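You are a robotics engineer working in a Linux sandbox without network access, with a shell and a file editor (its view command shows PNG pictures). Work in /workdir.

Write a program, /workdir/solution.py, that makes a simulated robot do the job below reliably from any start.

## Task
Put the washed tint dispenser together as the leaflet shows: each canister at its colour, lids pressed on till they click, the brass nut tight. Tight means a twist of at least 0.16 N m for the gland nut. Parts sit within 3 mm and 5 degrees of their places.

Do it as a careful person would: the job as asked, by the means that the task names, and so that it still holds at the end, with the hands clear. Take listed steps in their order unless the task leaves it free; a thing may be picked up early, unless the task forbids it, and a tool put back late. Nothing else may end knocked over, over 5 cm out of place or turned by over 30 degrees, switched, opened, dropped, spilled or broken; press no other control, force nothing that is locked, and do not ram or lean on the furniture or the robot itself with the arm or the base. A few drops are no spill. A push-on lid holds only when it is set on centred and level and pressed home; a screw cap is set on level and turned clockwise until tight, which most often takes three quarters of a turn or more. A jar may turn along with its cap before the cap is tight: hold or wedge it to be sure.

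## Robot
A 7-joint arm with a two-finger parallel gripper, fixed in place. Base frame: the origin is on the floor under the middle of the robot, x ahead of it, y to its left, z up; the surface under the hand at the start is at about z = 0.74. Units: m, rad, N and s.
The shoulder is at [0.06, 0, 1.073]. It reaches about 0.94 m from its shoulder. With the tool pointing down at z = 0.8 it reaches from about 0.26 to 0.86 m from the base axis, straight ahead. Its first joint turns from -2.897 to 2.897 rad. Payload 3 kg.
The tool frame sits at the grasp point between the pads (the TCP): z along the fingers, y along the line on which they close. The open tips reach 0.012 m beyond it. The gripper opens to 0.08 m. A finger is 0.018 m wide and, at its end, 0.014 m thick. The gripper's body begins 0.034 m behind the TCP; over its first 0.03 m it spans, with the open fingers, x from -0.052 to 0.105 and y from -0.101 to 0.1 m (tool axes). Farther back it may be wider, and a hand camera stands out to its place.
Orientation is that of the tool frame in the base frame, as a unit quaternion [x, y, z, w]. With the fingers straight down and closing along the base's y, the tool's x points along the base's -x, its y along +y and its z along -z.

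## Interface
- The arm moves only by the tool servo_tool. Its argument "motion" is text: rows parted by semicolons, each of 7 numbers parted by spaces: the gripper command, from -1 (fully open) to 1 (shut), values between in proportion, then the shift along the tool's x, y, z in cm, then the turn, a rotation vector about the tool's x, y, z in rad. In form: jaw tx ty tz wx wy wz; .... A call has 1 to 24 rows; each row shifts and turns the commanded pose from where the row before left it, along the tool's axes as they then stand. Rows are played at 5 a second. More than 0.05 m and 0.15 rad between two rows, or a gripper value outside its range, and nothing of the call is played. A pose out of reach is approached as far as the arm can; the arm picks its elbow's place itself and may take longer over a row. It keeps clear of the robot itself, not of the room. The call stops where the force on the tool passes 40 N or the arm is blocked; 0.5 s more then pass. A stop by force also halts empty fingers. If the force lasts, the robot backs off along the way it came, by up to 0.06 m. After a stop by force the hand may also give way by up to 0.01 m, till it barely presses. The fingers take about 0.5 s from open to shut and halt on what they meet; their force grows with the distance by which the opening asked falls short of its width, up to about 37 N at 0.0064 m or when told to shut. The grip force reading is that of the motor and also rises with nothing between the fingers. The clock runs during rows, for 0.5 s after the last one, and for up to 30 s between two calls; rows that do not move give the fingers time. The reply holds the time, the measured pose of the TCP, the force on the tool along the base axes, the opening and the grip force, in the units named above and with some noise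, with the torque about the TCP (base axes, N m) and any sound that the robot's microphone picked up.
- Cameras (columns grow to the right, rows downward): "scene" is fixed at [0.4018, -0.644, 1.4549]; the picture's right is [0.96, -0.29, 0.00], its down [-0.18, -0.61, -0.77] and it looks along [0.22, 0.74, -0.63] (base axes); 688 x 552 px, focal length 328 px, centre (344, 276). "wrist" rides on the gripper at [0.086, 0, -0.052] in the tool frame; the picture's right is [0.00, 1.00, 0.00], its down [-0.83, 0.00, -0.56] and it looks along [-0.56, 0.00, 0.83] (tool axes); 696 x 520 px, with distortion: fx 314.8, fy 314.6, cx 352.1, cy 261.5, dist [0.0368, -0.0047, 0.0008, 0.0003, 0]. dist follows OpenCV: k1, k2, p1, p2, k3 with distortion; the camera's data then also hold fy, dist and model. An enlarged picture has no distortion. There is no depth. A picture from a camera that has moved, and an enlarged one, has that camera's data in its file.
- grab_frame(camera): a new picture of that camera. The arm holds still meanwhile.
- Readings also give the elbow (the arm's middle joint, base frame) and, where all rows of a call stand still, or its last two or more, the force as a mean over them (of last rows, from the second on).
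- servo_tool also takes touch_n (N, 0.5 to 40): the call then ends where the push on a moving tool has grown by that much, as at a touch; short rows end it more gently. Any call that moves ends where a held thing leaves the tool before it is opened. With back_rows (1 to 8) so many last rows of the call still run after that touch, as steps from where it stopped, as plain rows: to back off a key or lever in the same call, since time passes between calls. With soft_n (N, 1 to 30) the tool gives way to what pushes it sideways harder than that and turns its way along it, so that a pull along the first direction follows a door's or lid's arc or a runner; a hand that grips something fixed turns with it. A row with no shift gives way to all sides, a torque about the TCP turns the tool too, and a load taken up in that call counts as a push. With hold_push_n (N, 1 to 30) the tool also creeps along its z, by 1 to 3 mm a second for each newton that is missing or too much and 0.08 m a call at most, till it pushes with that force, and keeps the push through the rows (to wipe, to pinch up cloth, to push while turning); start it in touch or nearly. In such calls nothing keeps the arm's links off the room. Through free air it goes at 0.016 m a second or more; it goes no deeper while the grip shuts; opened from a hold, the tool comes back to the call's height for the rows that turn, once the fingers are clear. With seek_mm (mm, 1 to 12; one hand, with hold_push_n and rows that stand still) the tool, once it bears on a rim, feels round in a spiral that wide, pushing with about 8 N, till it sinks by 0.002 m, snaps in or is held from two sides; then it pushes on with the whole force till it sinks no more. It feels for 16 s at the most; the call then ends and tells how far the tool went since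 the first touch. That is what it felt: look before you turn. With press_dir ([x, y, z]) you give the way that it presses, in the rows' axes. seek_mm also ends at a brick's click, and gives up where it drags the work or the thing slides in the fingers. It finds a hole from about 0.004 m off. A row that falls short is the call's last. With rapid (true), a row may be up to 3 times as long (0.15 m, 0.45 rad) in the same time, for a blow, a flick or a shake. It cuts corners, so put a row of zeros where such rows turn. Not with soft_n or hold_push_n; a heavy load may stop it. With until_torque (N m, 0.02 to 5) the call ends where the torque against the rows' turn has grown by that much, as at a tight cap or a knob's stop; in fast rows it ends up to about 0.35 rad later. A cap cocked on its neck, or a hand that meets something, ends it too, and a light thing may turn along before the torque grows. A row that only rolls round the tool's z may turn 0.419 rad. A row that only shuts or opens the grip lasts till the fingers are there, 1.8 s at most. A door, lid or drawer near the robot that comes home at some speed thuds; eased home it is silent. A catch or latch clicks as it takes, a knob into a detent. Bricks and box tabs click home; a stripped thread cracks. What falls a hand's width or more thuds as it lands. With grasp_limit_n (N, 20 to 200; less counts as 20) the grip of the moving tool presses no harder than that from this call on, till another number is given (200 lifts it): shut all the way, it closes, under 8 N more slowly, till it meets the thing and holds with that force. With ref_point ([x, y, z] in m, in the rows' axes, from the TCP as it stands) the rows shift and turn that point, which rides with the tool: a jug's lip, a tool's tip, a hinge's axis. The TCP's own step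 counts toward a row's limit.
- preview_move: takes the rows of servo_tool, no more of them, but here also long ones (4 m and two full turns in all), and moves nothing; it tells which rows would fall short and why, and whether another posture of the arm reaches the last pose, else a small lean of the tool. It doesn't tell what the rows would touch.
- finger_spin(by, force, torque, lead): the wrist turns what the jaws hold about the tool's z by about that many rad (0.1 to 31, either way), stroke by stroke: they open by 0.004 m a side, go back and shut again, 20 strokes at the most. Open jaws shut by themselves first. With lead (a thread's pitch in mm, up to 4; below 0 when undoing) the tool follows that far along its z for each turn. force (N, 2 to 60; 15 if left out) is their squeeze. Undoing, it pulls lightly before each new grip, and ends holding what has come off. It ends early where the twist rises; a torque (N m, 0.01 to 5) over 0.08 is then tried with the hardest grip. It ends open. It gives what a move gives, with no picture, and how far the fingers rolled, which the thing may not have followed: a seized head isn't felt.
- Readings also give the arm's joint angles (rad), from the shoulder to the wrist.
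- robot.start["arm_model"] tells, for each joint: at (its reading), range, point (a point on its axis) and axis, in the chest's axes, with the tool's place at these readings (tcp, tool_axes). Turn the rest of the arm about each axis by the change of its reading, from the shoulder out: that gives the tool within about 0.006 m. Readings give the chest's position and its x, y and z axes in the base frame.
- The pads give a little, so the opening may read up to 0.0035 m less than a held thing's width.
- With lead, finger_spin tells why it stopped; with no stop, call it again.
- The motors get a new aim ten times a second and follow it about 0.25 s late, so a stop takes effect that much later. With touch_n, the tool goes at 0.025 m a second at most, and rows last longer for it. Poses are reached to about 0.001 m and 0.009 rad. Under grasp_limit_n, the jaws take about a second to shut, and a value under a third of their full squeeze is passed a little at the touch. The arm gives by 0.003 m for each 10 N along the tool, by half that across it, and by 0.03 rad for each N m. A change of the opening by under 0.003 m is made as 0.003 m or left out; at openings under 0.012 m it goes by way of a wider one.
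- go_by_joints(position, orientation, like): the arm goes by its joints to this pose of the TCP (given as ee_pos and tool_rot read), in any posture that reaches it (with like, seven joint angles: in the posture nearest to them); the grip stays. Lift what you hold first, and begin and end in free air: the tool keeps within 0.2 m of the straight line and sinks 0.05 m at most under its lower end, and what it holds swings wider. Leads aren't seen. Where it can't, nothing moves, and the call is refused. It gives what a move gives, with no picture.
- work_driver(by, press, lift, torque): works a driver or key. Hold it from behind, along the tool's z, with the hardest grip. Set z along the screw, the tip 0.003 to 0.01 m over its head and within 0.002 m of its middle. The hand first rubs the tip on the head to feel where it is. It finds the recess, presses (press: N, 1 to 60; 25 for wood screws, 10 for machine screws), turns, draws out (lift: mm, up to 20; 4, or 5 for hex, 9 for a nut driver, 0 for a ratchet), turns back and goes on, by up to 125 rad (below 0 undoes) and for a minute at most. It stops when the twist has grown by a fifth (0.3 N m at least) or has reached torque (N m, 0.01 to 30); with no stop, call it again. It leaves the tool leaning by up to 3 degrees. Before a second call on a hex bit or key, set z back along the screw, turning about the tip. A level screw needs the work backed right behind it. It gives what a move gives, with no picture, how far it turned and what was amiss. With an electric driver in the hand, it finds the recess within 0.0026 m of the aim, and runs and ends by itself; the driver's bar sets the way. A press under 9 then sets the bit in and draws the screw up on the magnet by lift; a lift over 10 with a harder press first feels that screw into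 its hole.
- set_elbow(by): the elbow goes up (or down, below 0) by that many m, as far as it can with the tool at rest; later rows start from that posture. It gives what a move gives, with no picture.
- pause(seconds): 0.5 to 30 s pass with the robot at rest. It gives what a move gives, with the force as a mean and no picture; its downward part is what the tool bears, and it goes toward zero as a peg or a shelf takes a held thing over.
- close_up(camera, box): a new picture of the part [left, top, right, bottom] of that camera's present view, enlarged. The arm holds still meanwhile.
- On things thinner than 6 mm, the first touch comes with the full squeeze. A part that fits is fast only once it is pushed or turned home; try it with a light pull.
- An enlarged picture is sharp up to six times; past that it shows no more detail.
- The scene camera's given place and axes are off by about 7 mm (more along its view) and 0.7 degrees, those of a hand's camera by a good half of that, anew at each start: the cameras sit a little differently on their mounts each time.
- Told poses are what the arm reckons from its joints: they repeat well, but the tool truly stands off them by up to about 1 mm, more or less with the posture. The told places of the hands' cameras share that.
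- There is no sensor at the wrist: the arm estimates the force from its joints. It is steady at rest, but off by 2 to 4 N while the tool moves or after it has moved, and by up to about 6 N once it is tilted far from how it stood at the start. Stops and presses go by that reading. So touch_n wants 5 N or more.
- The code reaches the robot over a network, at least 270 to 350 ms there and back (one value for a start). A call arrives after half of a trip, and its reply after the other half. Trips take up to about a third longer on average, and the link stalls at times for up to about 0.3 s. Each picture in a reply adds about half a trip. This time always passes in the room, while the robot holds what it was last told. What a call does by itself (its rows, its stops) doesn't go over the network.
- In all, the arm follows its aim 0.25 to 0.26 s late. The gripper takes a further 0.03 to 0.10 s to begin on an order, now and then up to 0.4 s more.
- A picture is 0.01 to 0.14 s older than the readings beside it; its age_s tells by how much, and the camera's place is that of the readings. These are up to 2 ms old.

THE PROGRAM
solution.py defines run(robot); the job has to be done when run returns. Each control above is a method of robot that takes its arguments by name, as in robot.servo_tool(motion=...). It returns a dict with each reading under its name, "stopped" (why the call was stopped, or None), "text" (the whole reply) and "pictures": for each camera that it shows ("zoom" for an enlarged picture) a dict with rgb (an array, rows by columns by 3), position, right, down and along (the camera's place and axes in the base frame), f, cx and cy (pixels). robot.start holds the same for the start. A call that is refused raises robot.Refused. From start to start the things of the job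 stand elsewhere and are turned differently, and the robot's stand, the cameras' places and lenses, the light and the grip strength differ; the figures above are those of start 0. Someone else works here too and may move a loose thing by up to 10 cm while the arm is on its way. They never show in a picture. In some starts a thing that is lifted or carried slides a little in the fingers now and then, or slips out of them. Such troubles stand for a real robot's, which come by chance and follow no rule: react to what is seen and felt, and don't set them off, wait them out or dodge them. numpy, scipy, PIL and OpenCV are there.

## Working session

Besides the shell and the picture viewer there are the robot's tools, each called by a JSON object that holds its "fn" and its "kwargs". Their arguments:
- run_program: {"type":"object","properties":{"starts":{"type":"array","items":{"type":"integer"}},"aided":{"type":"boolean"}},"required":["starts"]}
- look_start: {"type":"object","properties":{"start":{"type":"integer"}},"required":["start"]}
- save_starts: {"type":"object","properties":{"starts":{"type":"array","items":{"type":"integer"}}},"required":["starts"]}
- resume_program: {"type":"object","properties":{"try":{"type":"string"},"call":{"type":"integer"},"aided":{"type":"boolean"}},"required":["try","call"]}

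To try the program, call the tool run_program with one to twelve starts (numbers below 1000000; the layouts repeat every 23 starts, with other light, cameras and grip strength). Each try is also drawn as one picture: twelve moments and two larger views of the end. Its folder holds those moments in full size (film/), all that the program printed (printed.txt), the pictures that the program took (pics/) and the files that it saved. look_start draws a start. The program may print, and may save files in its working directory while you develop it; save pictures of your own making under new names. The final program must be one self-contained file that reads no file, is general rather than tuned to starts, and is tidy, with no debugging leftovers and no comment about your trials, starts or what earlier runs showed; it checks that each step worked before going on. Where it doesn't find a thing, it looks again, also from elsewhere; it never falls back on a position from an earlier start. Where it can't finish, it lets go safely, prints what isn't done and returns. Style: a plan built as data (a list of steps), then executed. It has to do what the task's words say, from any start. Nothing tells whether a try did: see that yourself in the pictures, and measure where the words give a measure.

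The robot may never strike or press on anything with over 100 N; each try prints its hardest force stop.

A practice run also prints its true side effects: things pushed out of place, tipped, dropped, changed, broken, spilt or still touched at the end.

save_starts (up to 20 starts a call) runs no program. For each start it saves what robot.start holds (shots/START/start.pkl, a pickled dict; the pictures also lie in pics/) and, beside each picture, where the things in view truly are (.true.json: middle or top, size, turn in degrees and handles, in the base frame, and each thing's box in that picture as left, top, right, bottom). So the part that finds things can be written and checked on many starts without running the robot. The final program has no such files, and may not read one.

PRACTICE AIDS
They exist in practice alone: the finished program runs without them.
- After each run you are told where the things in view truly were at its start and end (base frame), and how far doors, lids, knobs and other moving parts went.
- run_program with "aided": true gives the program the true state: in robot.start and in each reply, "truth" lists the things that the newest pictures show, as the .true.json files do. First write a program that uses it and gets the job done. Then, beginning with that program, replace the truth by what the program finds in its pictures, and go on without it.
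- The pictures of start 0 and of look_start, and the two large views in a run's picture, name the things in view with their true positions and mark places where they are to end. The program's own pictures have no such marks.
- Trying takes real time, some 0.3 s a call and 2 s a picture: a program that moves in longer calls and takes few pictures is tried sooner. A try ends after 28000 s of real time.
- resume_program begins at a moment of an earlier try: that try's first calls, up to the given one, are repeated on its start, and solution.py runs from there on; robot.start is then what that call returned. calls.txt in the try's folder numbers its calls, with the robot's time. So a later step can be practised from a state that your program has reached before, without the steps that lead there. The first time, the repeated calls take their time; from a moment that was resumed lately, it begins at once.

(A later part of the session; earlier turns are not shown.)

```bash
cd /workdir && cat src/c_stereo.py src/d_parts.py
```

```text
# ---------------------------------------------------------------- whatever else stands on the table

def fine_detail(view, columns):
    """The view's fine contrast, evened out and free of distortion, with a fourth layer that is 0 on fingers and known columns."""
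    unknown = np.ones(view.size[::-1], np.float32)
    for middle, radius, top in columns:
        rims = [at_height(middle, z) + (radius + 0.004) * heading(angle) for z in (TABLE, top + 0.004) for angle in np.arange(0, 6, 0.5)]
        cv2.fillConvexPoly(unknown, cv2.convexHull(np.int32(view.project(np.array(rims)))), 0)
    detail = view.image - cv2.GaussianBlur(view.image, (0, 0), 4)
    detail /= np.sqrt(cv2.GaussianBlur((detail ** 2).sum(2), (0, 0), 4) + 0.12 ** 2)[..., None]
    lens = np.array([[view.focal[0], 0, view.centre[0]], [0, view.focal[1], view.centre[1]], [0, 0, 1]])
    rays = np.dstack([*np.meshgrid(*map(np.arange, view.size)), np.ones(view.size[::-1])]) @ np.linalg.inv(lens).T
    far = view.eye + rays @ view.axes.T
    pixels = view.project(far).astype(np.float32)
    valid = view.inside(pixels) & ~behind_fingers(view, far.reshape(-1, 3)).reshape(far.shape[:2]) & (far[..., 2] < view.eye[2] - 0.35)
    layers = cv2.remap(np.dstack([detail * unknown[..., None], unknown]), pixels, None, cv2.INTER_LINEAR)
    return layers * valid[..., None], lens @ view.axes.T


def relief(views, columns, corner, cells, cell):
    """A height map by plane sweeping: places where the views' fine contrast agrees, and best so along their rays."""
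    details = [fine_detail(view, columns) for view in views]
    levels, agreement = np.arange(TABLE, 0.96, 0.003), []
    bests = [np.zeros(view.size[::-1] // 2, np.float32) for view in views]
    for z in levels:
        planes = [to_pixel @ np.c_[[0, cell, 0], [cell, 0, 0], at_height(corner, z) - view.eye]
                  for view, (_, to_pixel) in zip(views, details)]
        total, power = 0, 0
        for (layers, _), plane in zip(details, planes):
            flat = cv2.warpPerspective(layers, plane, (cells, cells), flags=cv2.INTER_LINEAR | cv2.WARP_INVERSE_MAP)
            total, power = total + flat, power + flat * flat
        count, power = total[..., 3], power[..., :3].sum(2)
        shared = cv2.blur((total[..., :3] ** 2).sum(2) - power, (5, 5))
        agreement.append(shared / cv2.blur((np.maximum(count, 9) - 1) * (power + 0.5), (5, 5)))
        favoured = agreement[-1] * (1.7 if z == TABLE else 1)
        for best, plane in zip(bests, planes):
            np.maximum(best, cv2.warpPerspective(favoured, np.diag([0.5, 0.5, 1]) @ plane, best.shape[::-1]), out=best)
    agreement = np.array(agreement)
    level, i, j = np.nonzero(agreement > 0.3)
    points, score = np.c_[corner[0] + cell * i, corner[1] + cell * j, levels[level]], agreement[level, i, j]
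    wins, sights = 0, 0
    for view, (layers, to_pixel), best in zip(views, details, bests):
        rays = (points - view.eye) @ to_pixel.T
        column, row = (rays[:, :2] / np.maximum(rays[:, 2:], 1e-3)).clip(0, view.size - 1).astype(int).T
        valid = layers[row, column, 3]
        wins, sights = wins + valid * (score > 0.9 * best[row // 2, column // 2]), sights + valid
    heights = np.zeros((cells, cells), np.float32)
    sure = wins >= np.maximum(5, 0.7 * sights)
    np.maximum.at(heights, (i[sure], j[sure]), points[sure, 2])
    return heights


# ---------------------------------------------------------------- the parts

@dataclass(frozen=True)
class Fall:
    """How a part lies when it has fallen over."""
    leans: tuple    # angles of its axis from the upright: flat on the table, then propped on something
    grips: tuple


@dataclass(frozen=True)
class Kind:
    name: str
    shape: Shape
    grips: tuple    # heights of the grasp point over the foot, the best first
    width: float    # width at the grasp point
    mark: tuple     # a level face that shows from above: height over the table, radii, radius of its plain colour
    tint: tuple     # that face's red and blue against the deck's grey, and how far off they may be
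    proof: float    # share of its outline that a picture has to show
    guide: Shape    # what it goes into or onto, standing on the deck
    mouth: float    # height of its foot over the deck where it begins to go in or on
    rim: float      # that height where it meets the rim of its guide
    rest: float     # that height when it is in place
    fall: Fall = None
    stand: Shape = None
    sign: Shape = None     # what has to show by itself, since the rest would look the same without it

    @property
    def height(self):
        return max(z for *_, z in self.shape.drums + self.shape.circles)


CANISTER = Shape(((0.025, 0.0, 0.075),), ((0.022, 0.075),))
PADDLE = Shape(((0.021, 0.0, 0.003), (0.004, 0.046, 0.060), (0.0061, 0.060, 0.104)), ((0.0038, 0.108),))
BLADES = (0.019, 0.003, 0.046)
LID = Shape(((0.0285, 0.0, 0.013),), ((0.0077, 0.013),))
PLUNGER = Shape(((0.009, 0.0, 0.014), (0.006, 0.014, 0.108)), ((0.004, 0.112),))
HOLDER = Shape(((0.024, 0.0, 0.030),), ((0.0106, 0.030),))
NUT = Shape(((0.0178, 0.0, 0.014),), ((0.007, 0.014),))
CANISTER_TINTS = {'red': (0.9, -0.17, 0.45), 'yellow': (0.17, -1.0, 0.55), 'blue': (-0.13, 0.5, 0.35)}
KINDS = {kind.name: kind for kind in (
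    *(Kind(f'{colour} canister', CANISTER, grips=(0.062, 0.070), width=0.050, mark=(0.075, (0.025, 0.022), 0.0235),
           tint=tint, proof=0.4, guide=RING, mouth=0.014, rim=0.014, rest=0.0, fall=Fall((1.57, 1.3, 1.85), (0.062, 0.070)),
           sign=Shape((), CANISTER.circles)) for colour, tint in CANISTER_TINTS.items()),
    Kind('paddle', PADDLE, grips=(0.092, 0.101), width=0.0122, mark=(0.003, (0.021,), 0.015),
         tint=(0.03, -0.04, 0.12), proof=0.5, guide=CANISTER, mouth=0.075, rim=0.075, rest=0.005,
         fall=Fall((1.72, 1.48, 1.25), (0.072, 0.086, 0.1))),
    Kind('lid', LID, grips=(0.016, 0.018), width=0.0565, mark=(0.013, (0.0285, 0.0077), 0.018),
         tint=(0.01, 0.02, 0.14), proof=0.6, guide=CANISTER, mouth=0.113, rim=0.075, rest=0.067),
    Kind('plunger', PLUNGER, grips=(0.096, 0.104), width=0.012, mark=(0.030, (0.024, 0.0106), 0.017),
         tint=(0.19, -0.31, 0.16), proof=0.55, guide=BARREL, mouth=0.070, rim=0.070, rest=0.0,
         fall=Fall((1.6, 1.35, 1.1), (0.072, 0.086, 0.1)), stand=HOLDER, sign=PLUNGER),
    Kind('nut', NUT, grips=(0.0165, 0.018), width=0.035, mark=(0.014, (0.0178, 0.007), 0.0125),
         tint=(0.27, -1.15, 0.5), proof=0.55, guide=BARREL, mouth=0.112, rim=0.070, rest=0.066))}
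BARE_PLUNGER = replace(KINDS['plunger'], mark=(0.014, (0.009,), 0.0075), tint=(0.0, 0.0, 0.3), stand=None)


def bare(kind):
    """A kind as it looks without its stand."""
    return BARE_PLUNGER if kind.stand else kind


@dataclass(eq=False)
class Part:
    kind: Kind
    foot: np.ndarray
    seat: str = None
    way: float = 0.0     # for a fallen part, the heading from its foot to its top
    lean: float = 0.0    # and the angle of its axis from the upright
    doubt: int = 0

    @classmethod
    def standing(cls, kind, spot):
        return cls(kind, at_height(spot, TABLE + (0.005 if kind.stand else 0.0)))

    @classmethod
    def lying(cls, kind, spot, way, lean):
        """With its middle over a spot, and its lowest point on the table."""
        z = max(radius * np.sin(lean) - end * np.cos(lean) for radius, *ends in kind.shape.drums for end in ends)
        return cls(kind, at_height(spot - kind.height / 2 * np.sin(lean) * heading(way), TABLE + z), way=way, lean=lean)

    @property
    def axes(self):
        return attitude(self.way, np.pi - self.lean)

    @property
    def middle(self):
        return self.foot + self.kind.height / 2 * self.axes[:, 2]

    @property
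    def stray(self):
        return not self.seat and (self.lean != 0 or self.kind is BARE_PLUNGER)

    def back(self):
        """Points along the side of its topmost drum that is uppermost when it lies."""
        radius, bottom, top = self.kind.shape.drums[-1]
        return [self.foot + self.axes @ at_height(radius * heading(angle), z)
                for angle in (-0.6, 0, 0.6) for z in np.linspace(bottom + 0.005, top - 0.005, 8)]

    def grasp_point(self, height, tilt):
        """A point of its axis, raised as far as keeps tilted fingertips off the table."""
        point = self.foot + height * self.axes[:, 2]
        return at_height(point, max(point[2], TABLE + 0.0022 + 0.012 * np.cos(tilt) + 0.009 * abs(np.sin(tilt))))

    def pieces(self):
        stand = [(self.kind.stand, at_height(self.foot, TABLE), EYE)] if self.kind.stand and not self.seat else []
        return [(self.kind.shape, self.foot, self.axes), *stand]

    def columns(self):
        """Upright columns (middle, radius, top) that hold it all."""
        drums = [*self.kind.shape.drums, (0.005, 0.0, self.kind.height), *[BLADES] * (self.kind.shape is PADDLE)]
        levels = [(self.foot + z * self.axes[:, 2], radius)
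                  for radius, bottom, top in drums for z in np.linspace(top, bottom, 8 if self.lean else 1)]
        stand = [(foot, radius, foot[2] + top) for shape, foot, _ in self.pieces()[1:] for radius, _, top in shape.drums]
        return [*stand, *((middle, radius, middle[2] + radius * np.sin(self.lean)) for middle, radius in levels)]


@dataclass
class Hold:
    """How a part sits in the fingers."""
    kind: Kind
    offset: np.ndarray    # from the grasp point to the part's foot: ahead, to the left and up when the part is upright
    tilt: float           # the tool's tilt at which the part is upright

    def pose(self, tool, tool_axes):
        axes = tool_axes @ attitude(0, self.tilt).T
        return self.kind.shape, tool + axes @ self.offset, axes

    def refitted(self, view):
        """The hold as a view shows it, and the share of the outline that was met."""
        def hold(numbers):
            return Hold(self.kind, numbers[:3], numbers[3])

        numbers, share = fit([view], lambda numbers, _: [hold(numbers).pose(view.tool, view.tool_axes)],
                             [*self.offset, self.tilt], (0.002, 0.001, 0.002, 0.02))
        return hold(numbers), share

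    def at_depth(self, depth):
        """The same hold with the foot moved along the camera's line of sight, along which one picture tells least."""
        sight = self.offset - attitude(0, self.tilt) @ CAMERA_PLACE
        return replace(self, offset=self.offset + sight * (depth - self.offset[2]) / sight[2])


# ---------------------------------------------------------------- room for the hand

MAP_CELL = 0.002
MAP_CELLS = 560
MARGINS = np.arange(9) * MAP_CELL


def box_skin(low, high, spacing=0.005):
    """Points on the faces of a box."""
    axes = [np.linspace(a, b, int(abs(b - a) / spacing) + 2) for a, b in zip(low, high)]
    points = np.stack(np.meshgrid(*axes), -1).reshape(-1, 3)
    return points[((points == low) | (points == high)).any(1)]


def hand_points(opening):
    """The skin of the hand and its camera in the tool frame."""
    boxes = [((-0.019, -0.098, -0.04), (0.019, 0.098, -0.0345)), ((-0.052, -0.017, -0.08), (-0.029, 0.017, -0.045)),
             ((0.086, -0.016, -0.06), (0.102, 0.016, -0.049)), ((0.07, -0.016, -0.08), (0.11, 0.016, -0.061), 0.008),
             ((-0.022, -0.104, -0.09), (0.022, 0.104, -0.046), 0.012)]
    for side in (-1, 1):
        boxes += [((-0.009, side * opening / 2, 0.0), (0.009, side * (opening / 2 + 0.015), 0.012)),
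                  ((-0.0105, side * opening / 2, -0.016), (0.0105, side * (opening / 2 + 0.020), -0.008)),
                  ((-0.0105, side * opening / 2, -0.026), (0.0105, side * (opening / 2 + 0.026), -0.018))]
    neck = [0.05 * heading(angle) - back * UP for back in (0.1, 0.13, 0.16) for angle in np.arange(0, 2 * np.pi, 0.2)]
    return np.vstack([*(box_skin(*box) for box in boxes), neck])


WRIST_BALL = np.array([0.07 * (np.sin(low) * heading(angle) - np.cos(low) * UP)
                       for low in (0.15, 0.4, 0.7, 1.0, 1.3) for angle in np.arange(0, 2 * np.pi, 0.25)])


class Room:
    """A height map that tells how much room the hand has."""

    def __init__(self, heights, corner):
        self.corner = corner
        self.grown = np.dstack([cv2.dilate(heights, cv2.getStructuringElement(cv2.MORPH_ELLIPSE, (2 * k + 1,) * 2))
                                for k in range(len(MARGINS))])

    def cells(self, points):
        return tuple(np.rint((points[:, :2] - self.corner) / MAP_CELL).astype(int).clip(0, MAP_CELLS - 1).T)

    def free_round(self, spots):
        """How far the table is free round each of these spots."""
        return MAP_CELL * cv2.distanceTransform(np.uint8(self.grown[..., 0] == 0), cv2.DIST_L2, 5)[self.cells(spots)]

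    def gap(self, skin, point, yaw, tilt):
        """The least gap between hand and anything else at a pose, up to the widest margin; below 0 if out of the question."""
        if not in_reach(point, yaw, tilt):
            return -1.0
        axes = attitude(yaw, tilt)
        points = np.vstack([point + skin @ axes.T, wrist_of(point, axes[:, 2])[1] + WRIST_BALL])
        if points[:, 2].min() < TABLE + 0.002:
            return -1.0
        i, j = self.cells(points)
        near = points[:, 2] < self.grown[i, j, -1] + MARGINS[-1]
        return np.hypot(MARGINS, (points[near, 2:] - self.grown[i[near], j[near]]).clip(0)).min(initial=MARGINS[-1])
```

```bash
cd /workdir && cat src/e_bench.py
```

```text
# ---------------------------------------------------------------- what is known of the table

SEATS = {**RING_ALONG, 'barrel': BARREL_ALONG}
DECK_ALONG, DECK_HALF_WIDTH = (-0.182, 0.108), 0.04
SPOUT_END = 0.063
SIGN_PROOF, STRAY_PROOF = 0.3, 0.42    # shares of the outline that have to show of a sign, and of a part out of its pose
FLANK_TINT = 1.55                      # how much deeper a colour shows on a flank than on a narrow rim
CLOSE_VIEWS = ((-1.2, 0.0, 0.96), (0.0, 0.35, 0.97), (0.0, -0.35, 0.97), (1.2, 0.0, 0.96))    # turn, tilt, height
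SURVEY = ([(along, 0.27, 0.0, -0.2) for along in np.linspace(-0.25, 0.3, 4)]                    # along, out, turn, tilt
          + [(along, 0.09, 0.0, -0.1) for along in np.linspace(0.36, -0.3, 7)]
          + [(along, -0.03, np.pi, -0.45) for along in np.linspace(-0.28, 0.38, 6)])


class Bench:
    """The dispenser, the parts and the other things on the table, as the hand's camera finds them."""

    def __init__(self, arm):
        self.arm, self.mount = arm, np.zeros(6)
        self.parts, self.fixed = [], []
        self.origin = self.angle = self.grey = self.corner = self.clutter = None

    def spot(self, along, out=0.0, z=DECK):
        """A place by its distance along the row of rings and out in front of it."""
        return at_height(self.origin + along * heading(self.angle) + out * heading(self.angle + np.pi / 2), z)

    def along_and_out(self, point):
        return (point - self.origin) @ heading(self.angle), (point - self.origin) @ heading(self.angle + np.pi / 2)

    def look(self):
        readings = self.arm.read(self.arm.robot.pause(seconds=0.5))
        return View({**readings, **self.arm.robot.grab_frame(camera='wrist')}, self.mount)

    def look_from(self, point, turn, tilt):
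        self.arm.travel(point, azimuth(point) + turn, tilt)
        return self.look()

    def look_at(self, point, turn, tilt, z):
        yaw = azimuth(point) + turn
        eye, sight = attitude(yaw, tilt) @ CAMERA_PLACE, attitude(yaw, tilt) @ CAMERA_SIGHT
        self.arm.travel(point - eye + sight * (z + eye[2] - point[2]) / sight[2], yaw, tilt)
        return self.look()

    def find_dispenser(self):
        for way in (None, 0.0, 0.7, -0.7, 1.3, -1.3):
            view = View(self.arm.robot.start, self.mount) if way is None else self.look_from(0.42 * heading(way) + 1.12 * UP, 0, 0)
            _, centre, _ = spot_dispenser(view, (0.55, 0.1), 0.6)
            view = self.look_at(centre, 0, -0.1, 1.06)
            score, self.origin, self.angle = spot_dispenser(view, centre, 0.2)
            if score > 2:
                return view
        raise Trouble('the dispenser was not found')

    def survey(self):
        """Finds the dispenser, calibrates the camera on it, and maps the parts and whatever else stands about."""
        views = [self.find_dispenser()]
        views += [self.look_at(self.spot(-0.04), *pose) for pose in CLOSE_VIEWS]
        self.arm.travel(at_height(self.arm.aim, TRAVEL), self.arm.yaw, self.arm.tilt)
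        views += [self.look_from(self.spot(along, out, 1.07), turn, tilt) for along, out, turn, tilt in SURVEY]
        self.digest(views)

    def digest(self, views):
        for _ in range(2):
            numbers, share = calibrate(views, self.origin, self.angle)
            self.origin, self.angle, self.mount = numbers[:3], numbers[3], numbers[4:]
            for view in views:
                view.remount(self.mount)
        if share < 0.4:
            raise Trouble('the dispenser does not look as it should')
        plain = [self.spot(along, out) for along in (-0.125, -0.115) for out in (-0.025, -0.01, 0.01, 0.025)]
        self.grey = np.median([view.tint(plain) for view in views[:5]], 0)
        self.fixed = [(self.spot(along), 0.030, DECK + RING_HEIGHT) for along in RING_ALONG.values()]
        self.fixed += [(self.spot(BARREL_ALONG, out), 0.0045, DECK + 0.035) for out in np.linspace(0.015, SPOUT_END, 17)]
        self.fixed += [(self.spot(BARREL_ALONG), 0.0135, DECK + 0.07)]
        sighted = {(part.kind, *part.foot.round(2)): part for view in views for part in self.notice(view)}
        columns = [*self.fixed, *(column for part in sighted.values() for column in part.columns())]
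        self.corner = self.origin[:2] - MAP_CELL * MAP_CELLS / 2
        heights = relief(views, columns, self.corner, MAP_CELLS, MAP_CELL)
        heights[(heights < TABLE + 0.008) | (heights < cv2.dilate(self.height_map(self.fixed), np.ones((7, 7))) + 0.02)] = 0
        heights = cv2.dilate(heights, np.ones((3, 3)))
        _, patch, sizes, _ = cv2.connectedComponentsWithStats(np.uint8(heights > 0))
        self.clutter = cv2.dilate(heights * (sizes[patch, cv2.CC_STAT_AREA] > 30), np.ones((3, 3)))

    def height_map(self, columns):
        """The deck and these columns as heights over the table's plan."""
        def cell(point):
            return tuple(np.int32(np.rint(16 * (point[:2] - self.corner) / MAP_CELL))[::-1])

        heights = np.zeros((MAP_CELLS, MAP_CELLS), np.float32)
        corners = [self.spot(along, side * DECK_HALF_WIDTH) for along, side in zip(np.repeat(DECK_ALONG, 2), (-1, 1, 1, -1))]
        cv2.fillPoly(heights, [np.array([cell(corner) for corner in corners])], DECK, shift=4)
        for middle, radius, top in sorted(columns, key=lambda column: column[2]):
            cv2.circle(heights, cell(middle), int(16 * radius / MAP_CELL), float(top), -1, shift=4)
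        return heights

    def room(self, without, seat=None):
        """The room for a hand that handles a part; at a seat, what stands in that seat is left out."""
        columns = [*self.fixed, *(column for part in self.parts if part is not without for column in part.columns())]
        heights = self.height_map([column for column in columns if seat is None or apart(column[0], seat) > 0.008])
        return Room(np.maximum(heights, self.clutter), self.corner)

    def free_spots(self, room):
        """The places in front of the dispenser that have most room round them."""
        spots = np.array([self.spot(along, out, TABLE) for along in np.arange(-0.15, 0.21, 0.05) for out in np.arange(0.15, 0.41, 0.05)])
        spots = spots[[0.36 < apart(spot, SHOULDER) < 0.68 for spot in spots]]
        free = room.free_round(spots)
        return [spots[index] for index in np.argsort(-free)[:5] if free[index] > 0.06]

    def on_deck(self, point):
        along, out = self.along_and_out(point)
        return DECK_ALONG[0] < along < DECK_ALONG[1] and abs(out) < DECK_HALF_WIDTH

    def way_out(self, part):
        """The level shift that takes a part out from under the spout."""
        along, out = self.along_and_out(part.foot)
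        away = part.foot - self.spot(BARREL_ALONG, min(out, SPOUT_END) - 0.002, part.foot[2])
        lack = max(radius for radius, *_ in part.kind.shape.drums) + 0.011 - np.linalg.norm(away)
        return away / np.linalg.norm(away) * max(lack, 0) * (out > 0)

    def screens(self, spot):
        """The known things that may hide one that stands at a spot."""
        return [piece for part in self.parts if 0.02 < apart(part.middle, spot) < 0.15 for piece in part.pieces()]

    def locate(self, views, part):
        """A loose part as views show it near its place, and the share of its outline that was met."""
        def moved(numbers):
            *shift, turn, lean = np.pad(numbers, (0, 5 - len(numbers)))
            return Part(part.kind, part.foot + shift, way=part.way + turn, lean=part.lean + lean)

        spread = (0.004, 0.004, 0.002, 0.05, 0.04) if part.lean else (0.003, 0.003)
        numbers, share = fit(views, lambda numbers, _: moved(numbers).pieces(), np.zeros(len(spread)), spread,
                             (0.004,) * 2 * part.stray + REACHES, self.screens(part.middle))
        return moved(numbers), share

    def sign_share(self, views, part):
        sign, others = part.kind.sign or part.kind.shape, [*part.pieces(), *self.screens(part.middle)]
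        return fit(views, lambda foot, _: [(sign, foot, part.axes)], part.foot, (1e-5,) * 3, (0.0006,), others)[1]

    def seen_at(self, part, view):
        """Where a view shows a part on its seat, at whatever height, or None."""
        around = [(Shape(((radius, 0, top - DECK),)), middle, EYE) for middle, radius, top in self.fixed if apart(middle, part.foot) < 0.008]
        others = [*self.screens(part.foot), *around, (part.kind.guide, at_height(part.foot, DECK), EYE)]
        fits = [fit([view], lambda foot, _: [(part.kind.shape, foot, EYE)], part.foot + rise * UP, (0.002, 0.002, 0.003), others=others)
                for rise in (0, -0.003, 0.003, -0.006, 0.006)]
        foot, share = max(fits, key=lambda entry: entry[1] - 10 * abs(entry[0][2] - part.foot[2]))
        note('sits', share, foot - part.foot)
        return foot if share > 0.5 and apart(foot, part.foot) < 0.003 else None

    def sightings(self, part):
        """Where a part shows on its seat from one side after another."""
        return (self.seen_at(part, self.look_at(part.foot, turn, tilt, z)) for turn, tilt, z in CLOSE_VIEWS)

    def standing(self, view, kinds):
        """The places where a view shows the marks of these kinds, as parts."""
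        middle, maps = view.eye + 0.2 * view.axes[:, 2], {}
        for kind in kinds:
            z, radii, plain = kind.mark
            points = grid(middle, 0.24, TABLE + z)
            score = maps[kind.mark] = maps[kind.mark] if kind.mark in maps else roundness(view, points, radii)[0]
            for near in points[(score > 0.3) & (score == cv2.dilate(score, np.ones((15, 15))))]:
                tint = view.tint([near + plain * heading(angle) for angle in np.arange(0, 2 * np.pi, 0.25)]) - self.grey
                if apart(tint, kind.tint) < kind.tint[2] and not self.on_deck(near):
                    yield Part.standing(kind, near)

    def lying(self, views, kind, spot, lean):
        """The part of this kind and lean that the edges near a spot trace best, pointing one way and the other."""
        points, shifts, guesses = grid(spot, 0.15, Part.lying(kind, spot, 0, lean).middle[2]), np.arange(-34, 35, 2), []
        grains = [gaussian_filter(edge_grain(view, points)[0], 0.8) for view in views]
        for way in np.radians(np.arange(0, 360, 5)):
            piece = Part.lying(kind, spot, way, lean).pieces()[0]
            score = sum(likeness(view, *piece, points, grain, shifts) for view, grain in zip(views, grains)) / len(views)
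            shift = CELL * np.array([*shifts[list(np.unravel_index(score.argmax(), score.shape))], 0])
            guesses.append((score.max(), Part.lying(kind, spot + shift, way, lean)))
        guesses = [part for score, part in sorted(guesses, key=lambda guess: -guess[0]) if score > 0.24]
        return guesses[:1] + [part for part in guesses if np.cos(part.way - guesses[0].way) < -0.95][:1]

    def stray(self, views, kind):
        """The likeliest part of this kind that has fallen over or stands without its stand, or None."""
        def facing(spot):
            clear = (view for view in views if view.inside(view.project(spot)) and not behind_fingers(view, spot[None])[0])
            return sorted(clear, key=lambda view: apart(view.eye, spot))[:5]

        def rated(guesses):
            for guess in guesses:
                near = facing(guess.middle)
                if len(near) > 1 and room.free_round(guess.middle[None])[0] > 0:
                    part, share = self.locate(near, guess)
                    tint = (np.median([view.tint(part.back()) for view in near], 0) - self.grey) / FLANK_TINT
                    note('stray', part.middle, part.way, part.lean, share, self.sign_share(near, part), tint)
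                    if share > STRAY_PROOF and apart(tint, part.kind.tint) < part.kind.tint[2]:
                        yield share + self.sign_share(near, part), part

        room = self.room(None)
        spots = [self.spot(along, out, TABLE) for along in np.arange(-0.35, 0.36, 0.1) for out in np.arange(-0.15, 0.46, 0.1)]
        found = list(rated(part for view in views if kind.stand for part in self.standing(view, [bare(kind)])))
        for lean in kind.fall.leans:
            if not any(score > 1.1 + 0.4 * (kind.shape is CANISTER) for score, _ in found):
                found += rated(part for spot in spots if facing(spot) for part in self.lying(facing(spot), bare(kind), spot, lean))
        return max(found, key=lambda entry: entry[0], default=(0, None))[1]

    def notice(self, view):
        """Brings the list of loose parts up to date with a view. Returns the parts that it shows."""
        for part in self.parts:
            shown = outline(view, *part.pieces()[0], self.screens(part.middle))[0]
            part.doubt += not part.seat and len(shown) > 60 and apart(part.middle, view.eye) < 0.16
        marked = [self.locate([view], guess) for guess in self.standing(view, KINDS.values())]
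        strays = [self.locate([view], part) for part in self.parts if part.stray]
        found = [(share, part) for part, share in marked if share > part.kind.proof and self.sign_share([view], part) > SIGN_PROOF]
        found += [(share, part) for part, share in strays if share > STRAY_PROOF]
        for _, part in sorted(found, key=lambda entry: entry[0]):
            self.parts = [other for other in self.parts if other.seat or apart(other.middle, part.middle) > 0.03] + [part]
        self.parts = [part for part in self.parts if part.doubt < 2]
        return [part for _, part in found if part in self.parts]

    def search(self, kind):
        """Goes over the table again till a loose part of this kind shows, standing or else fallen."""
        views = []
        for along, out, turn, tilt in SURVEY:
            views.append(self.look_from(self.spot(along, out, 1.07), turn, tilt))
            if any(part.kind.name == kind.name for part in self.notice(views[-1])):
                return
        part = kind.fall and self.stray(views, kind)
        if not part:
            raise Trouble('it was not found')
        self.parts.append(part)
```

```bash
cd /workdir && cat src/f_job.py; cat dev/hooks.py
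```

```text
# ---------------------------------------------------------------- the work

TILTS = np.linspace(-0.8, 0.8, 17)
TURNS = np.radians(np.arange(-97.5, 190, 7.5))
CLEAR = 0.95            # height of the grasp point at which the hand is over all that stands on the deck
CARRY = 0.915           # height of a carried part's foot
MOST_TILT = 1.05
LEAST_GAP = 0.0015
SEATED = 0.002          # how far over its place a part may stop
LID_HOME = 0.066        # height of a clicked lid over the deck
NUT_GRASP = 0.0805      # height of the grasp point over the deck for turning the nut, with the palm just over the rod
NUT_TIGHT = 0.060       # height of the tight nut over the deck
NUT_TORQUE = 0.25       # well over the twist asked for, since the arm only estimates it
MOST_TURN = 40.0
ATTEMPTS = 6
REMEDIES = ({'force': 10}, {'force': 10, 'seek_mm': 3}, {'force': 14, 'seek_mm': 3}, {'force': 20})
PLUNGER_REMEDIES = ({'force': 10, 'twist': 0.25}, {'force': 10, 'twist': -0.25}, {'force': 14, 'seek_mm': 3},
                    {'force': 20, 'twist': 0.25}, {'force': 25, 'twist': -0.25})


def carrying(height):
    """How high the grasp point travels with a part that it holds at this height."""
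    return max(CLEAR, CARRY + height)


def best_yaw(room, skin, part, height, tilt, side, way_out=np.zeros(3), shunned=()):
    """The cost and yaw of the best way for the hand to stand at a part, to take it out sideways and to rise with it."""
    points = part.grasp_point(height, tilt) + np.outer((0, 0.5, 1) if way_out.any() else 0, way_out)
    top = at_height(points[-1], carrying(height))

    def cost(yaw):
        if not in_reach(top, yaw, tilt):
            return np.inf
        gap = min(room.gap(skin, point, yaw, tilt) for point in points)
        if gap < LEAST_GAP:
            return np.inf
        return (np.exp(-gap / 0.003) + 0.01 * abs(yaw - azimuth(top) - 0.5) + 0.4 * (not wrist_allows(points[0], yaw, tilt))
                + sum(0.5 * np.cos(yaw - other) ** 8 for other in shunned))

    yaws = [yaw_at(top, part.way + np.pi * (side < 0))] if part.lean else azimuth(top) + TURNS
    return min((cost(yaw), yaw) for yaw in yaws)


@dataclass(frozen=True)
class Grip:
    """A way to take a part and to put it at a goal."""
    cost: float
    goal: Part = None
    height: float = 0.0
    opening: float = 0.0
    tilt: float = 0.0
    side: int = 1    # at a lying part, whether the hand heads towards its top or (-1) towards its foot
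    yaw: float = 0.0
    goal_yaw: float = 0.0


class Job:
    """The actions that the steps of the plan are made of. Each raises Trouble where it does not come out right."""

    def __init__(self, robot):
        self.arm = Arm(robot)
        self.bench = Bench(self.arm)
        self.part = self.grip = self.hold = self.target = None
        self.shunned = []

    def choose_grip(self, part, goal, here, there):
        """The grip that leaves the hand most room, both where the part is and at its goal."""
        kind, best, way_out = part.kind, Grip(np.inf), self.bench.way_out(part)
        heights, sides = (kind.fall.grips, (1, -1)) if part.lean else (kind.grips, (1,))
        ways = [(0.25 * tilt ** 2 * (1 + (tilt > 0)) + 0.1 * rank + 0.06 * (spare < 0.01), tilt, height, spare, side)
                for tilt, (rank, height), spare, side in product(TILTS, enumerate(heights), (0.014, 0.008), sides)]
        for cost, tilt, height, spare, side in sorted(ways):
            goal_tilt = tilt + side * (part.lean - goal.lean)
            if cost < best.cost and abs(goal_tilt) < MOST_TILT and abs(tilt + side * part.lean) < 1.8:
                pick, yaw = best_yaw(here, hand_points(kind.width + spare), part, height, tilt, side, way_out, self.shunned)
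                if cost + pick < best.cost:
                    put, goal_yaw = best_yaw(there, hand_points(kind.width + 0.008), goal, height, goal_tilt, side)
                    put += 0.5 * max(abs(goal_tilt) - TILTS[-1], 0)
                    if cost + pick + put < best.cost:
                        best = Grip(cost + pick + put, goal, height, kind.width + spare, tilt, side, yaw, goal_yaw)
        return best

    def choose_move(self, part):
        """A grip that stands a part on a free spot, or else lays a fallen one there so that it can be stood up next."""
        def best(pairs):
            return min((self.choose_grip(*pair, room, room) for pair in pairs), key=lambda grip: grip.cost, default=Grip(np.inf))

        room, kind = self.bench.room(part), bare(part.kind)
        stands = [Part.standing(kind, spot) for spot in self.bench.free_spots(room)]
        grip = best((part, stand) for stand in stands)
        if part.lean and grip.cost > 0.8:
            beds = [(Part.lying(kind, stand.foot, azimuth(stand.foot) + turn, kind.fall.leans[0]), stand)
                    for stand in stands for turn in (0.5, 1.5)]
            other = best((part, bed) for bed, stand in beds if best([(bed, stand)]).cost < 0.6)
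            grip = other if other.cost + 0.4 < grip.cost else grip
        return grip

    def make_way(self, step, part):
        """Moves a part that cannot go straight to its seat, or else a neighbour that is in the way."""
        near = [other for other in self.bench.parts if not other.seat and apart(other.middle, part.middle) < 0.15]
        for other in sorted(near, key=lambda other: apart(other.middle, part.middle)):
            self.part, self.grip = other, self.choose_move(other)
            note('move', other.kind.name, other.middle, other.way, other.lean, self.grip.cost)
            if self.grip.cost < np.inf:
                for action in MOVE_ASIDE:
                    action(self, step)
                return
        raise Trouble('there is no room to take it')

    def loose(self, kind):
        return sorted((part for part in self.bench.parts if part.kind.name == kind.name and not part.seat),
                      key=lambda part: apart(part.foot, self.arm.place))

    def sight(self, kind):
        """Looks down on a loose part of a kind, and returns it."""
        bench = self.bench
        for _ in range(4):
            if not self.loose(kind):
                bench.search(kind)
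            expected = self.loose(kind)[0]
            shown = bench.notice(bench.look_at(at_height(expected.middle, TABLE), 0, -0.3, TRAVEL))
            for part in self.loose(kind):
                if part in shown and apart(part.middle, expected.middle) < 0.03:
                    return part
            bench.parts = [part for part in bench.parts if part is not expected]
        raise Trouble('it was not found')

    def find(self, step):
        """Picks a part of the step's kind and a grip that takes it to its seat, making way for that where needed."""
        bench, kind = self.bench, KINDS[step.part]
        goal = Part(kind, bench.spot(SEATS[step.seat]) + kind.rest * UP, step.seat)
        for _ in range(5):
            part = self.sight(kind)
            if not part.lean:
                self.part, self.grip = part, self.choose_grip(part, goal, bench.room(part), bench.room(part, goal.foot))
                if self.grip.cost < np.inf:
                    return
            self.make_way(step, part)
        raise Trouble('there is no room to take it')

    def follow(self, part):
        seen, share = self.bench.locate([self.bench.look()], part)
        note('locate', share, seen.foot - part.foot, seen.way - part.way, seen.lean)
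        if share < 0.3:
            raise Trouble('it is no longer where it was')
        part.foot, part.way, part.lean = seen.foot, seen.way, seen.lean

    def take(self, step):
        """Comes down on the part, looking on the way that it is still there, and shuts the fingers on it."""
        arm, part, grip, kind = self.arm, self.part, self.grip, self.part.kind
        point = part.grasp_point(grip.height, grip.tilt)
        arm.opening = grip.opening
        arm.travel(at_height(point, TRAVEL), grip.yaw, grip.tilt)
        arm.move(at_height(point, CLEAR), grip.yaw, grip.tilt)
        for floor, pace in ((max(top for *_, top in part.columns()) + 0.025, 0.005), (TABLE, 0.003)):
            self.follow(part)
            point = part.grasp_point(grip.height, grip.tilt)
            arm.shift(at_height(point - arm.place, -0.004))
            if not arm.sink(arm.place[2] - max(point[2], floor), pace):
                self.shunned.append(grip.yaw)
                raise Trouble('the hand touched something near it')
        if abs(arm.grip(0) - kind.width) > 0.003:
            raise Trouble('the fingers did not close on it')
        tilt = np.arcsin(-arm.axes[2, 0]) + grip.side * part.lean
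        self.hold = Hold(kind, (part.foot - arm.place) @ arm.axes @ attitude(0, tilt).T, tilt)
        note('gripped', arm.width, self.hold)

    def lift(self, step):
        arm, bench, part = self.arm, self.bench, self.part
        bench.parts.remove(part)
        if part.kind.stand:
            bench.fixed.append((part.foot, 0.024, TABLE + 0.03))
        way_out, free = bench.way_out(part), 0.034 if part.kind.stand else 0.008
        if way_out.any():
            arm.rise(arm.aim[2] + free)
            arm.move(arm.aim + way_out, step=0.005)
        arm.rise(carrying(self.grip.height))
        self.watch_hold()
        along, out = bench.along_and_out(part.foot)
        if out < -0.02:
            arm.travel(bench.spot(along, 0, arm.aim[2]), arm.yaw, arm.tilt, 0.02)

    def set_down(self, step):
        """Sets the held part on the table at the grip's goal, and lets go."""
        arm, grip, goal = self.arm, self.grip, self.grip.goal
        tilt = self.hold.tilt - grip.side * goal.lean
        point = goal.foot - self.hold.pose(np.zeros(3), attitude(grip.goal_yaw, tilt))[1]
        arm.travel(at_height(point, carrying(grip.height)), grip.goal_yaw, tilt, 0.02)
        arm.move(at_height(point, CLEAR), grip.goal_yaw, tilt, 0.02)
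        arm.shift(at_height(point - arm.place, -0.004))
        arm.sink(arm.place[2] - point[2] + 0.002, 0.004)
        note('set down', goal.middle, goal.way, goal.lean, self.held_foot() - goal.foot, arm.reply['force'], arm.reply['joint angles'])
        arm.grip(goal.kind.width + 0.008)
        self.hold = None
        self.bench.parts.append(goal)
        self.withdraw()

    def put_back(self, step):
        """Sets the held part down where it was taken from."""
        self.part.foot = self.part.foot + self.bench.way_out(self.part)
        self.grip = replace(self.grip, goal=self.part, goal_yaw=self.grip.yaw)
        self.arm.rise(carrying(self.grip.height))
        self.set_down(step)

    def watch_hold(self):
        """A view with the held part's place in it, which follows any slide in the fingers."""
        view = self.bench.look()
        if abs(view.width - self.hold.kind.width) > 0.003:
            raise Trouble('it slipped out of the fingers')
        hold, share = self.hold.refitted(view)
        slid = abs(hold.offset[2] - self.hold.offset[2]) > 0.0015
        self.hold = hold if slid or self.part.lean else hold.at_depth(self.hold.offset[2])
        note('watch', view.width, hold, share, self.hold)
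        view.held = [hold.pose(view.tool, view.tool_axes)]
        return view

    def held_foot(self):
        return self.hold.pose(self.arm.place, self.arm.axes)[1]

    def height_over(self, level):
        """How far the held part's foot is over a level of its seat."""
        return self.held_foot()[2] - self.target[2] - level

    def line_up(self, step):
        """Looks at the held part and its seat together, and brings the one just over the other."""
        arm, kind, yaw, views = self.arm, self.hold.kind, self.grip.goal_yaw, []
        self.target = self.bench.spot(SEATS[step.seat])
        arm.travel(at_height(self.target, carrying(self.grip.height)), yaw, self.hold.tilt, 0.02)
        for rise in (0.035, 0.009):
            foot = self.target + (kind.mouth + rise) * UP
            arm.move(foot - Rotation.from_rotvec(yaw * UP).apply(self.hold.offset), yaw, self.hold.tilt, 0.02)
            views.append(self.watch_hold())
            before = self.target
            self.target, share = fit(views, lambda foot, _: [(kind.guide, foot, EYE)], at_height(self.target, DECK),
                                     (0.002, 0.002, 0.0003), others=self.bench.screens(self.target))
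            note('target', share, self.target - before)
        self.home_in(kind.mouth)

    def home_in(self, level):
        """Steps down to just over a level, each step taking out a part of the miss: the joints stick if they are only nudged."""
        for count in range(10):
            miss, spare = self.target - self.held_foot(), self.height_over(level) - 0.002
            if np.hypot(*miss[:2]) < 0.0003 and spare < 0.001:
                break
            self.arm.shift(at_height(miss * (0.6 if count else 1), -np.clip(spare, 0, 0.002)))
        note('miss', count, self.target - self.held_foot())

    def lower(self, step):
        """Lets the part down into its seat. Where it sticks it is pushed, and where it bears on a rim it feels for the hole."""
        arm, kind = self.arm, self.hold.kind
        if kind.rim < kind.mouth and arm.sink(self.height_over(kind.rim) - 0.008, 0.002):
            self.home_in(kind.rim)
        for remedy in PLUNGER_REMEDIES if kind.shape is PLUNGER else REMEDIES:
            done = arm.sink(self.height_over(kind.rest) + 0.0015, 0.002)
            note('lower', done, self.height_over(kind.rest), self.target - self.held_foot(), arm.reply['force'])
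            if self.height_over(kind.rest) > SEATED:
                arm.push(**remedy)
                note('REMEDY', remedy, self.height_over(kind.rest), self.target - self.held_foot(), arm.reply['stopped'])
            if self.height_over(kind.rest) < SEATED:
                return
        if self.height_over(kind.rest) > (0.0045 if kind.shape is NUT else 0.003):
            raise Trouble('it would not go in')

    def release(self, step):
        kind = self.hold.kind
        self.arm.grip(kind.width + 0.008)
        self.part, self.hold = Part(kind, self.target + kind.rest * UP, step.seat), None
        self.bench.parts.append(self.part)

    def press(self, step):
        """Presses the lid home with a fingertip on either side of the shaft."""
        arm, top = self.arm, self.part.foot + self.part.kind.height * UP
        corner = attitude(arm.yaw, arm.tilt) @ [0.009 * np.sign(round(arm.tilt, 1)), 0, 0.012]
        arm.rise(top[2] + 0.02)
        arm.opening = 0.026
        arm.shift(top - corner + 0.004 * UP - arm.place, 0.004)
        arm.sink(0.006, 0.002)
        for force in (18, 26, 34):
            if 'snap' not in arm.heard:
                arm.push(force)
                note('press', force, arm.heard, arm.place + corner - top, arm.reply['force'], arm.reply['stopped'])
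        if 'snap' not in arm.heard:
            raise Trouble('it did not click')
        self.part.foot = self.target + LID_HOME * UP

    def choose_swing(self, point):
        """The tilt at which the hand can turn farthest round the nut, and the yaws from and to which it does."""
        room, skin, swings = self.bench.room(self.part, point), hand_points(self.part.kind.width + 0.008), []
        for tilt in TILTS:
            low = None
            for yaw in azimuth(point) + np.arange(*YAW_RANGE, 0.05):
                free = room.gap(skin, point, yaw, tilt) > 0.005 and in_reach(at_height(point, 0.93), yaw, tilt)
                low = (yaw if low is None else low) if free else None
                if free and yaw - low > 0.3:
                    swings.append((yaw - low - 4 * abs(tilt), tilt, (yaw + low) / 2, min((yaw - low) / 2, 0.95)))
        if not swings:
            raise Trouble('there is no room to turn it')
        _, tilt, middle, half = max(swings)
        return tilt, middle + half, middle - half

    def screw(self, step):
        """Turns the nut down stroke by stroke, till the twist has stopped several strokes in a row."""
        arm, point, width = self.arm, self.target + NUT_GRASP * UP, self.part.kind.width
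        tilt, start, end = self.choose_swing(point)
        note('swing', tilt, start - azimuth(point), end - azimuth(point))
        arm.rise(0.93)
        arm.opening = width + 0.008
        arm.travel(at_height(point, 0.93), start, tilt)
        arm.move(at_height(point, 0.93), start, tilt)
        arm.shift(at_height(point - arm.place, -0.004))
        if not arm.sink(arm.place[2] - point[2], 0.003):
            raise Trouble('the hand touched something near it')
        turned, stops = 0.0, 0
        while stops < 4:
            if turned > MOST_TURN:
                raise Trouble('it does not get tight')
            arm.move(point, start, tilt)
            arm.shift(point - arm.place)
            if abs(arm.grip(0) - width) > 0.003:
                raise Trouble('the fingers did not close on it')
            arm.play(arm.rows_to(arm.aim, end, tilt, 1, 0.1), until_torque=NUT_TORQUE)
            stops = stops + 1 if 'torque' in str(arm.reply['stopped']) else 0
            turned += max(start - arm.yaw, 0.1)
            note('stroke', turned, stops, arm.width, arm.reply['gripper_force'], arm.place - point, arm.reply['force'], arm.reply['ft_torque'])
            arm.grip(width + 0.008)
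        self.part.foot = self.target + NUT_TIGHT * UP

    def check(self, step):
        """Rises from the part, and sees that it sits at its place."""
        arm, bench, part = self.arm, self.bench, self.part
        arm.rise(max(0.93, part.foot[2] + part.kind.height + 0.03))
        arm.grip(FULL_OPENING)
        first = bench.seen_at(part, bench.look())
        self.withdraw()
        if not any(foot is not None and abs(foot[2] - part.foot[2]) < 0.003 for foot in chain([first], bench.sightings(part))):
            raise Trouble('it does not sit at its place')

    def withdraw(self):
        self.arm.rise(CLEAR)
        self.arm.move(drawn_in(at_height(self.arm.aim, TRAVEL), self.arm.yaw, self.arm.tilt), step=0.045)

    def recover(self, step, attempt):
        """Gets clear after a trouble, and sees where the part is. Returns the action to go on from."""
        arm, bench, kind = self.arm, self.bench, KINDS[step.part]
        if self.hold and abs(arm.grip(0) - self.hold.kind.width) < 0.003:
            if self.grip.goal.seat and attempt % 2:
                arm.rise(carrying(self.grip.height))
                return step.actions.index(Job.line_up)
            self.put_back(step)
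            return 0
        if arm.opening == 0 and arm.width > 0.003:
            arm.grip(arm.width + 0.008)
        self.hold = None
        self.withdraw()
        arm.grip(FULL_OPENING)
        bench.notice(bench.look_at(at_height(arm.place, TABLE), 0, -0.3, TRAVEL))
        bench.parts = [part for part in bench.parts if (part.kind.name, part.seat) != (kind.name, step.seat)]
        if self.target is not None:
            self.part = Part(kind, self.target + kind.rest * UP, step.seat)
            if any(foot is not None for foot in bench.sightings(self.part)):
                bench.parts.append(self.part)
                return step.actions.index(Job.release) + 1
        return 0

    def do(self, step, first=0):
        self.target, self.shunned, self.arm.heard = None, [], ''
        for attempt in range(ATTEMPTS):
            try:
                for action in step.actions[self.recover(step, attempt) if attempt else first:]:
                    action(self, step)
                return
            except Trouble as trouble:
                print(f'{step}: {trouble}')
                note('TROUBLE', trouble, self.arm.place)
        raise Trouble('it failed again and again')

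    def let_go(self, step):
        """Sets down what the hand still holds, and gets clear."""
        if self.hold and self.arm.width > 0.003:
            self.put_back(step)
        self.arm.grip(min(self.arm.width + 0.008, FULL_OPENING))
        self.withdraw()


@dataclass(frozen=True)
class Step:
    part: str
    seat: str
    actions: tuple

    def __str__(self):
        return f'{self.part} ({self.seat} seat)'


MOVE_ASIDE = (Job.take, Job.lift, Job.set_down)
PUT_IN = (Job.find, Job.take, Job.lift, Job.line_up, Job.lower, Job.release)
PLAN = [
    *(Step(f'{colour} canister', colour, (*PUT_IN, Job.check)) for colour in RING_ALONG),
    *(Step('paddle', colour, (*PUT_IN, Job.check)) for colour in RING_ALONG),
    *(Step('lid', colour, (*PUT_IN, Job.press, Job.check)) for colour in RING_ALONG),
    Step('plunger', 'barrel', (*PUT_IN, Job.check)),
    Step('nut', 'barrel', (*PUT_IN, Job.screw, Job.check)),
]


def run(robot):
    job, left = Job(robot), list(PLAN)
    try:
        job.bench.survey()
        while left:
            job.do(left[0])
            left.pop(0)
    except Trouble as trouble:
        print(f'Stopped: {trouble}. Not done: {", ".join(map(str, left))}.')
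        try:
            job.let_go(left[0])
        except Trouble as further:
            print(f'The hand is not clear: {further}.')


import pickle, traceback
LOG = open('log.txt', 'w'); REPLIES = []; STATE = []
def fmt(v):
    if isinstance(v, Hold): return '<%.1f %.1f %.1f t%.3f>' % (*(1000 * v.offset), v.tilt)
    if isinstance(v, np.ndarray): return '[' + ' '.join('%.1f' % (1000 * x) for x in v) + ']'
    if isinstance(v, (float, np.floating)): return '%.3f' % v if abs(v) > 0.1 else '%.4f' % v
    return str(v)[:110]
def note(*a): LOG.write('%d ' % len(REPLIES) + ' '.join(fmt(v) for v in a) + '\n'); LOG.flush()
class Spy:
    def __init__(s, robot): s.r = robot; s.start = robot.start; s.Refused = robot.Refused
    def __getattr__(s, name):
        def call(**kw):
            rep = getattr(s.r, name)(**kw)
            REPLIES.append((name, kw, {k: v for k, v in rep.items() if k not in ('pictures', 'text')}))
            if rep.get('heard'): note('HEARD', rep['heard'])
            return rep
        return call
def wrap(action):
    def inner(job, step):
        STATE.append((len(REPLIES), action.__name__, step.part, step.seat, pickle.dumps(dict(
            parts=[(p.kind.name, p.foot, p.seat) for p in job.bench.parts], poses=[(p.way, p.lean, p.kind is BARE_PLUNGER) for p in job.bench.parts], target=job.target, grip=job.grip and {**job.grip.__dict__, 'goal': job.grip.goal and (job.grip.goal.foot, job.grip.goal.seat)},
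            hold=job.hold and (job.hold.offset, job.hold.tilt), part=job.part and job.part.foot))))
        if action.__name__ == 'find': note('=====', step.part, step.seat)
        JOB[:] = [job]
        out = action(job, step)
        if action.__name__ == 'find':
            g = job.grip; note('grip', job.part.foot, 'cost %.2f h%.3f o%.3f t%.1f' % (g.cost, g.height, g.opening, g.tilt), 'turn %.1f %.1f' % (g.yaw - azimuth(job.part.foot), g.goal_yaw - azimuth(job.bench.spot(SEATS[step.seat]))))
        return out
    inner.__name__ = action.__name__
    return inner
JOB = []; WRAPPED = {}
for st in PLAN:
    for a in st.actions: WRAPPED.setdefault(a, wrap(a))
PLAN = [replace(st, actions=tuple(WRAPPED[a] for a in st.actions)) for st in PLAN]
MOVE_ASIDE = tuple(WRAPPED.get(a, a) for a in MOVE_ASIDE)
for a, w in WRAPPED.items(): setattr(Job, a.__name__, w)
_run = run
def run(robot):
    try: _run(Spy(robot))
    except Exception: print(traceback.format_exc()[-900:])
    finally:
        b = JOB[0].bench if JOB else None
        pickle.dump(dict(model=robot.start.get('arm_model'), replies=REPLIES, state=STATE, bench=b and dict(origin=b.origin, angle=b.angle, mount=b.mount, grey=b.grey, corner=b.corner, fixed=b.fixed, clutter=b.clutter.astype(np.float16))), open('log.pkl', 'wb'))
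```

```bash
cd /workdir && cat dev/resume.py dev/sum.sh dev/ed.py dev/go.sh; cat dev/d2.py; ls runs | tail -20; dev/sum.sh 035 2>&1 | head -80
```

```text
def restore(robot, run, call):
    import glob
    d = pickle.load(open(glob.glob('/workdir/runs/' + run)[0] + '/log.pkl', 'rb'))
    robot.start['arm_model'] = d['model']
    job = Job(robot); B = job.bench; B.__dict__.update(d['bench']); B.clutter = B.clutter.astype(np.float32)
    entry = [e for e in d['state'] if e[0] <= call][-1]; st = pickle.loads(entry[4])
    B.parts = [Part(KINDS[n], f, seat) for n, f, seat in st['parts']]
    index = [i for i, s in enumerate(PLAN) if (s.part, s.seat) == entry[2:4]][0]; kind = KINDS[entry[2]]
    job.target = st['target']; job.grip = st['grip'] and Grip(**{**st['grip'], 'goal': st['grip']['goal'] and Part(kind, *st['grip']['goal'])}) if st['grip'] and 'goal' in st['grip'] else None; job.hold = st['hold'] and Hold(kind, *st['hold'])
    if st['part'] is not None:
        job.part = ([p for p in B.parts if np.allclose(p.foot, st['part'])] or [Part(kind, st['part'])])[0]
    jaw = [float(kw['motion'].split()[0]) for n, kw, r in d['replies'][:call] if n == 'servo_tool'][-1]
    job.arm.opening = (1 - jaw) / 2 * FULL_OPENING
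    JOB[:] = [job]
    return job, index, [a.__name__ for a in PLAN[index].actions].index(entry[1])
def go_on(job, index, first):
    step = PLAN[index]
    target = job.target
    class Keep(Job):
        target = property(lambda s: s._t, lambda s, v: setattr(s, "_t", target if v is None else v))
    job.__class__ = Keep; job.do(step, first); target = job.target; job.__class__ = Job; job.target = target
    for step in PLAN[index + 1:]: job.do(step)
#!/bin/sh
cd /workdir; for d in runs/$1_*; do echo "== $d"; grep -E "TROUBLE|REMEDY|move|set down|GAVE|thud" $d/log.txt | cut -c1-150 | head -${2:-12}; done
def edit(p,*pairs):
    s=open(p).read()
    for a,b in pairs:
        assert s.count(a)==1,(p,a,s.count(a)); s=s.replace(a,b)
    open(p,'w').write(s)
def between(p,a,b,new):
    s=open(p).read(); i=s.index(a); j=s.index(b,i) if b else len(s); open(p,'w').write(s[:i]+new+s[j:])
#!/bin/sh
cd /workdir; n=$1; shift
cat src/*.py dev/off.py > /tmp/x$n.py; sed '/^if __name__/,$d' dev/t5.py >> /tmp/x$n.py; cat dev/t$n.py >> /tmp/x$n.py; python /tmp/x$n.py "$@"
def _run(robot):
    job = Job(robot); arm, bench = job.arm, job.bench; bench.survey()
    rng = np.random.default_rng(int(1e4 * abs(bench.mount[0] * 1e3))); todo = []
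    def drop(job, step):
        if not todo: return
        todo.pop()
        goal = at_height(bench.spot(SEATS[step.seat]), arm.aim[2]); f = rng.uniform(0.05, 0.5)
        rows = arm.rows_to(arm.aim + f * (goal - arm.aim), arm.yaw + f * (job.grip.goal_yaw - arm.yaw), arm.tilt, 0.02)[-22:]
        text = '; '.join(' '.join('%.5f' % v for v in (1 if i < len(rows) - 2 else 1 - 2 * (job.hold.kind.width + 0.01) / 0.08, *r)) for i, r in enumerate(rows))
        arm.read(robot.servo_tool(motion=text)); arm.aim_here(); note('DROP', arm.place); raise Trouble('dropped')
    for step in PLAN[:-1]:
        if step.part == 'lid': continue
        todo[:] = [1]
        try: job.do(replace(step, actions=(*step.actions[:3], drop, *step.actions[3:])))
        except Trouble as t:
            note('GAVE UP', step); job.let_go(step)
ATTEMPTS = 4
032_start14
032_start17
032_start18
032_start19
032_start21
032_start7
033_start1
033_start10
033_start14
033_start3
034_start1
034_start10
035_start14
035_start17
035_start22
035_start23
035_start25
035_start27
035_start29
035_start31
== runs/035_start14
== runs/035_start17
131 HEARD thud
131 TROUBLE it slipped out of the fingers [825.7 -155.9 953.6]
== runs/035_start22
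89 TROUBLE it slipped out of the fingers [844.4 64.2 899.6]
340 TROUBLE it is no longer where it was [541.0 119.8 779.2]
547 REMEDY {'force': 10, 'twist': 0.25} 0.0130 [-0.0 0.6 -13.0] None
== runs/035_start23
143 TROUBLE it slipped out of the fingers [525.1 725.7 909.2]
== runs/035_start25
501 REMEDY {'force': 10, 'twist': 0.25} 0.0153 [0.1 -0.5 -15.3] None
== runs/035_start27
552 REMEDY {'force': 10} -0.0009 [-0.2 -0.4 -65.1] None
== runs/035_start29
323 TROUBLE it is no longer where it was [608.9 -93.8 780.0]
== runs/035_start31
518 REMEDY {'force': 10, 'twist': 0.25} 0.0152 [0.0 -0.4 -15.2] None
```

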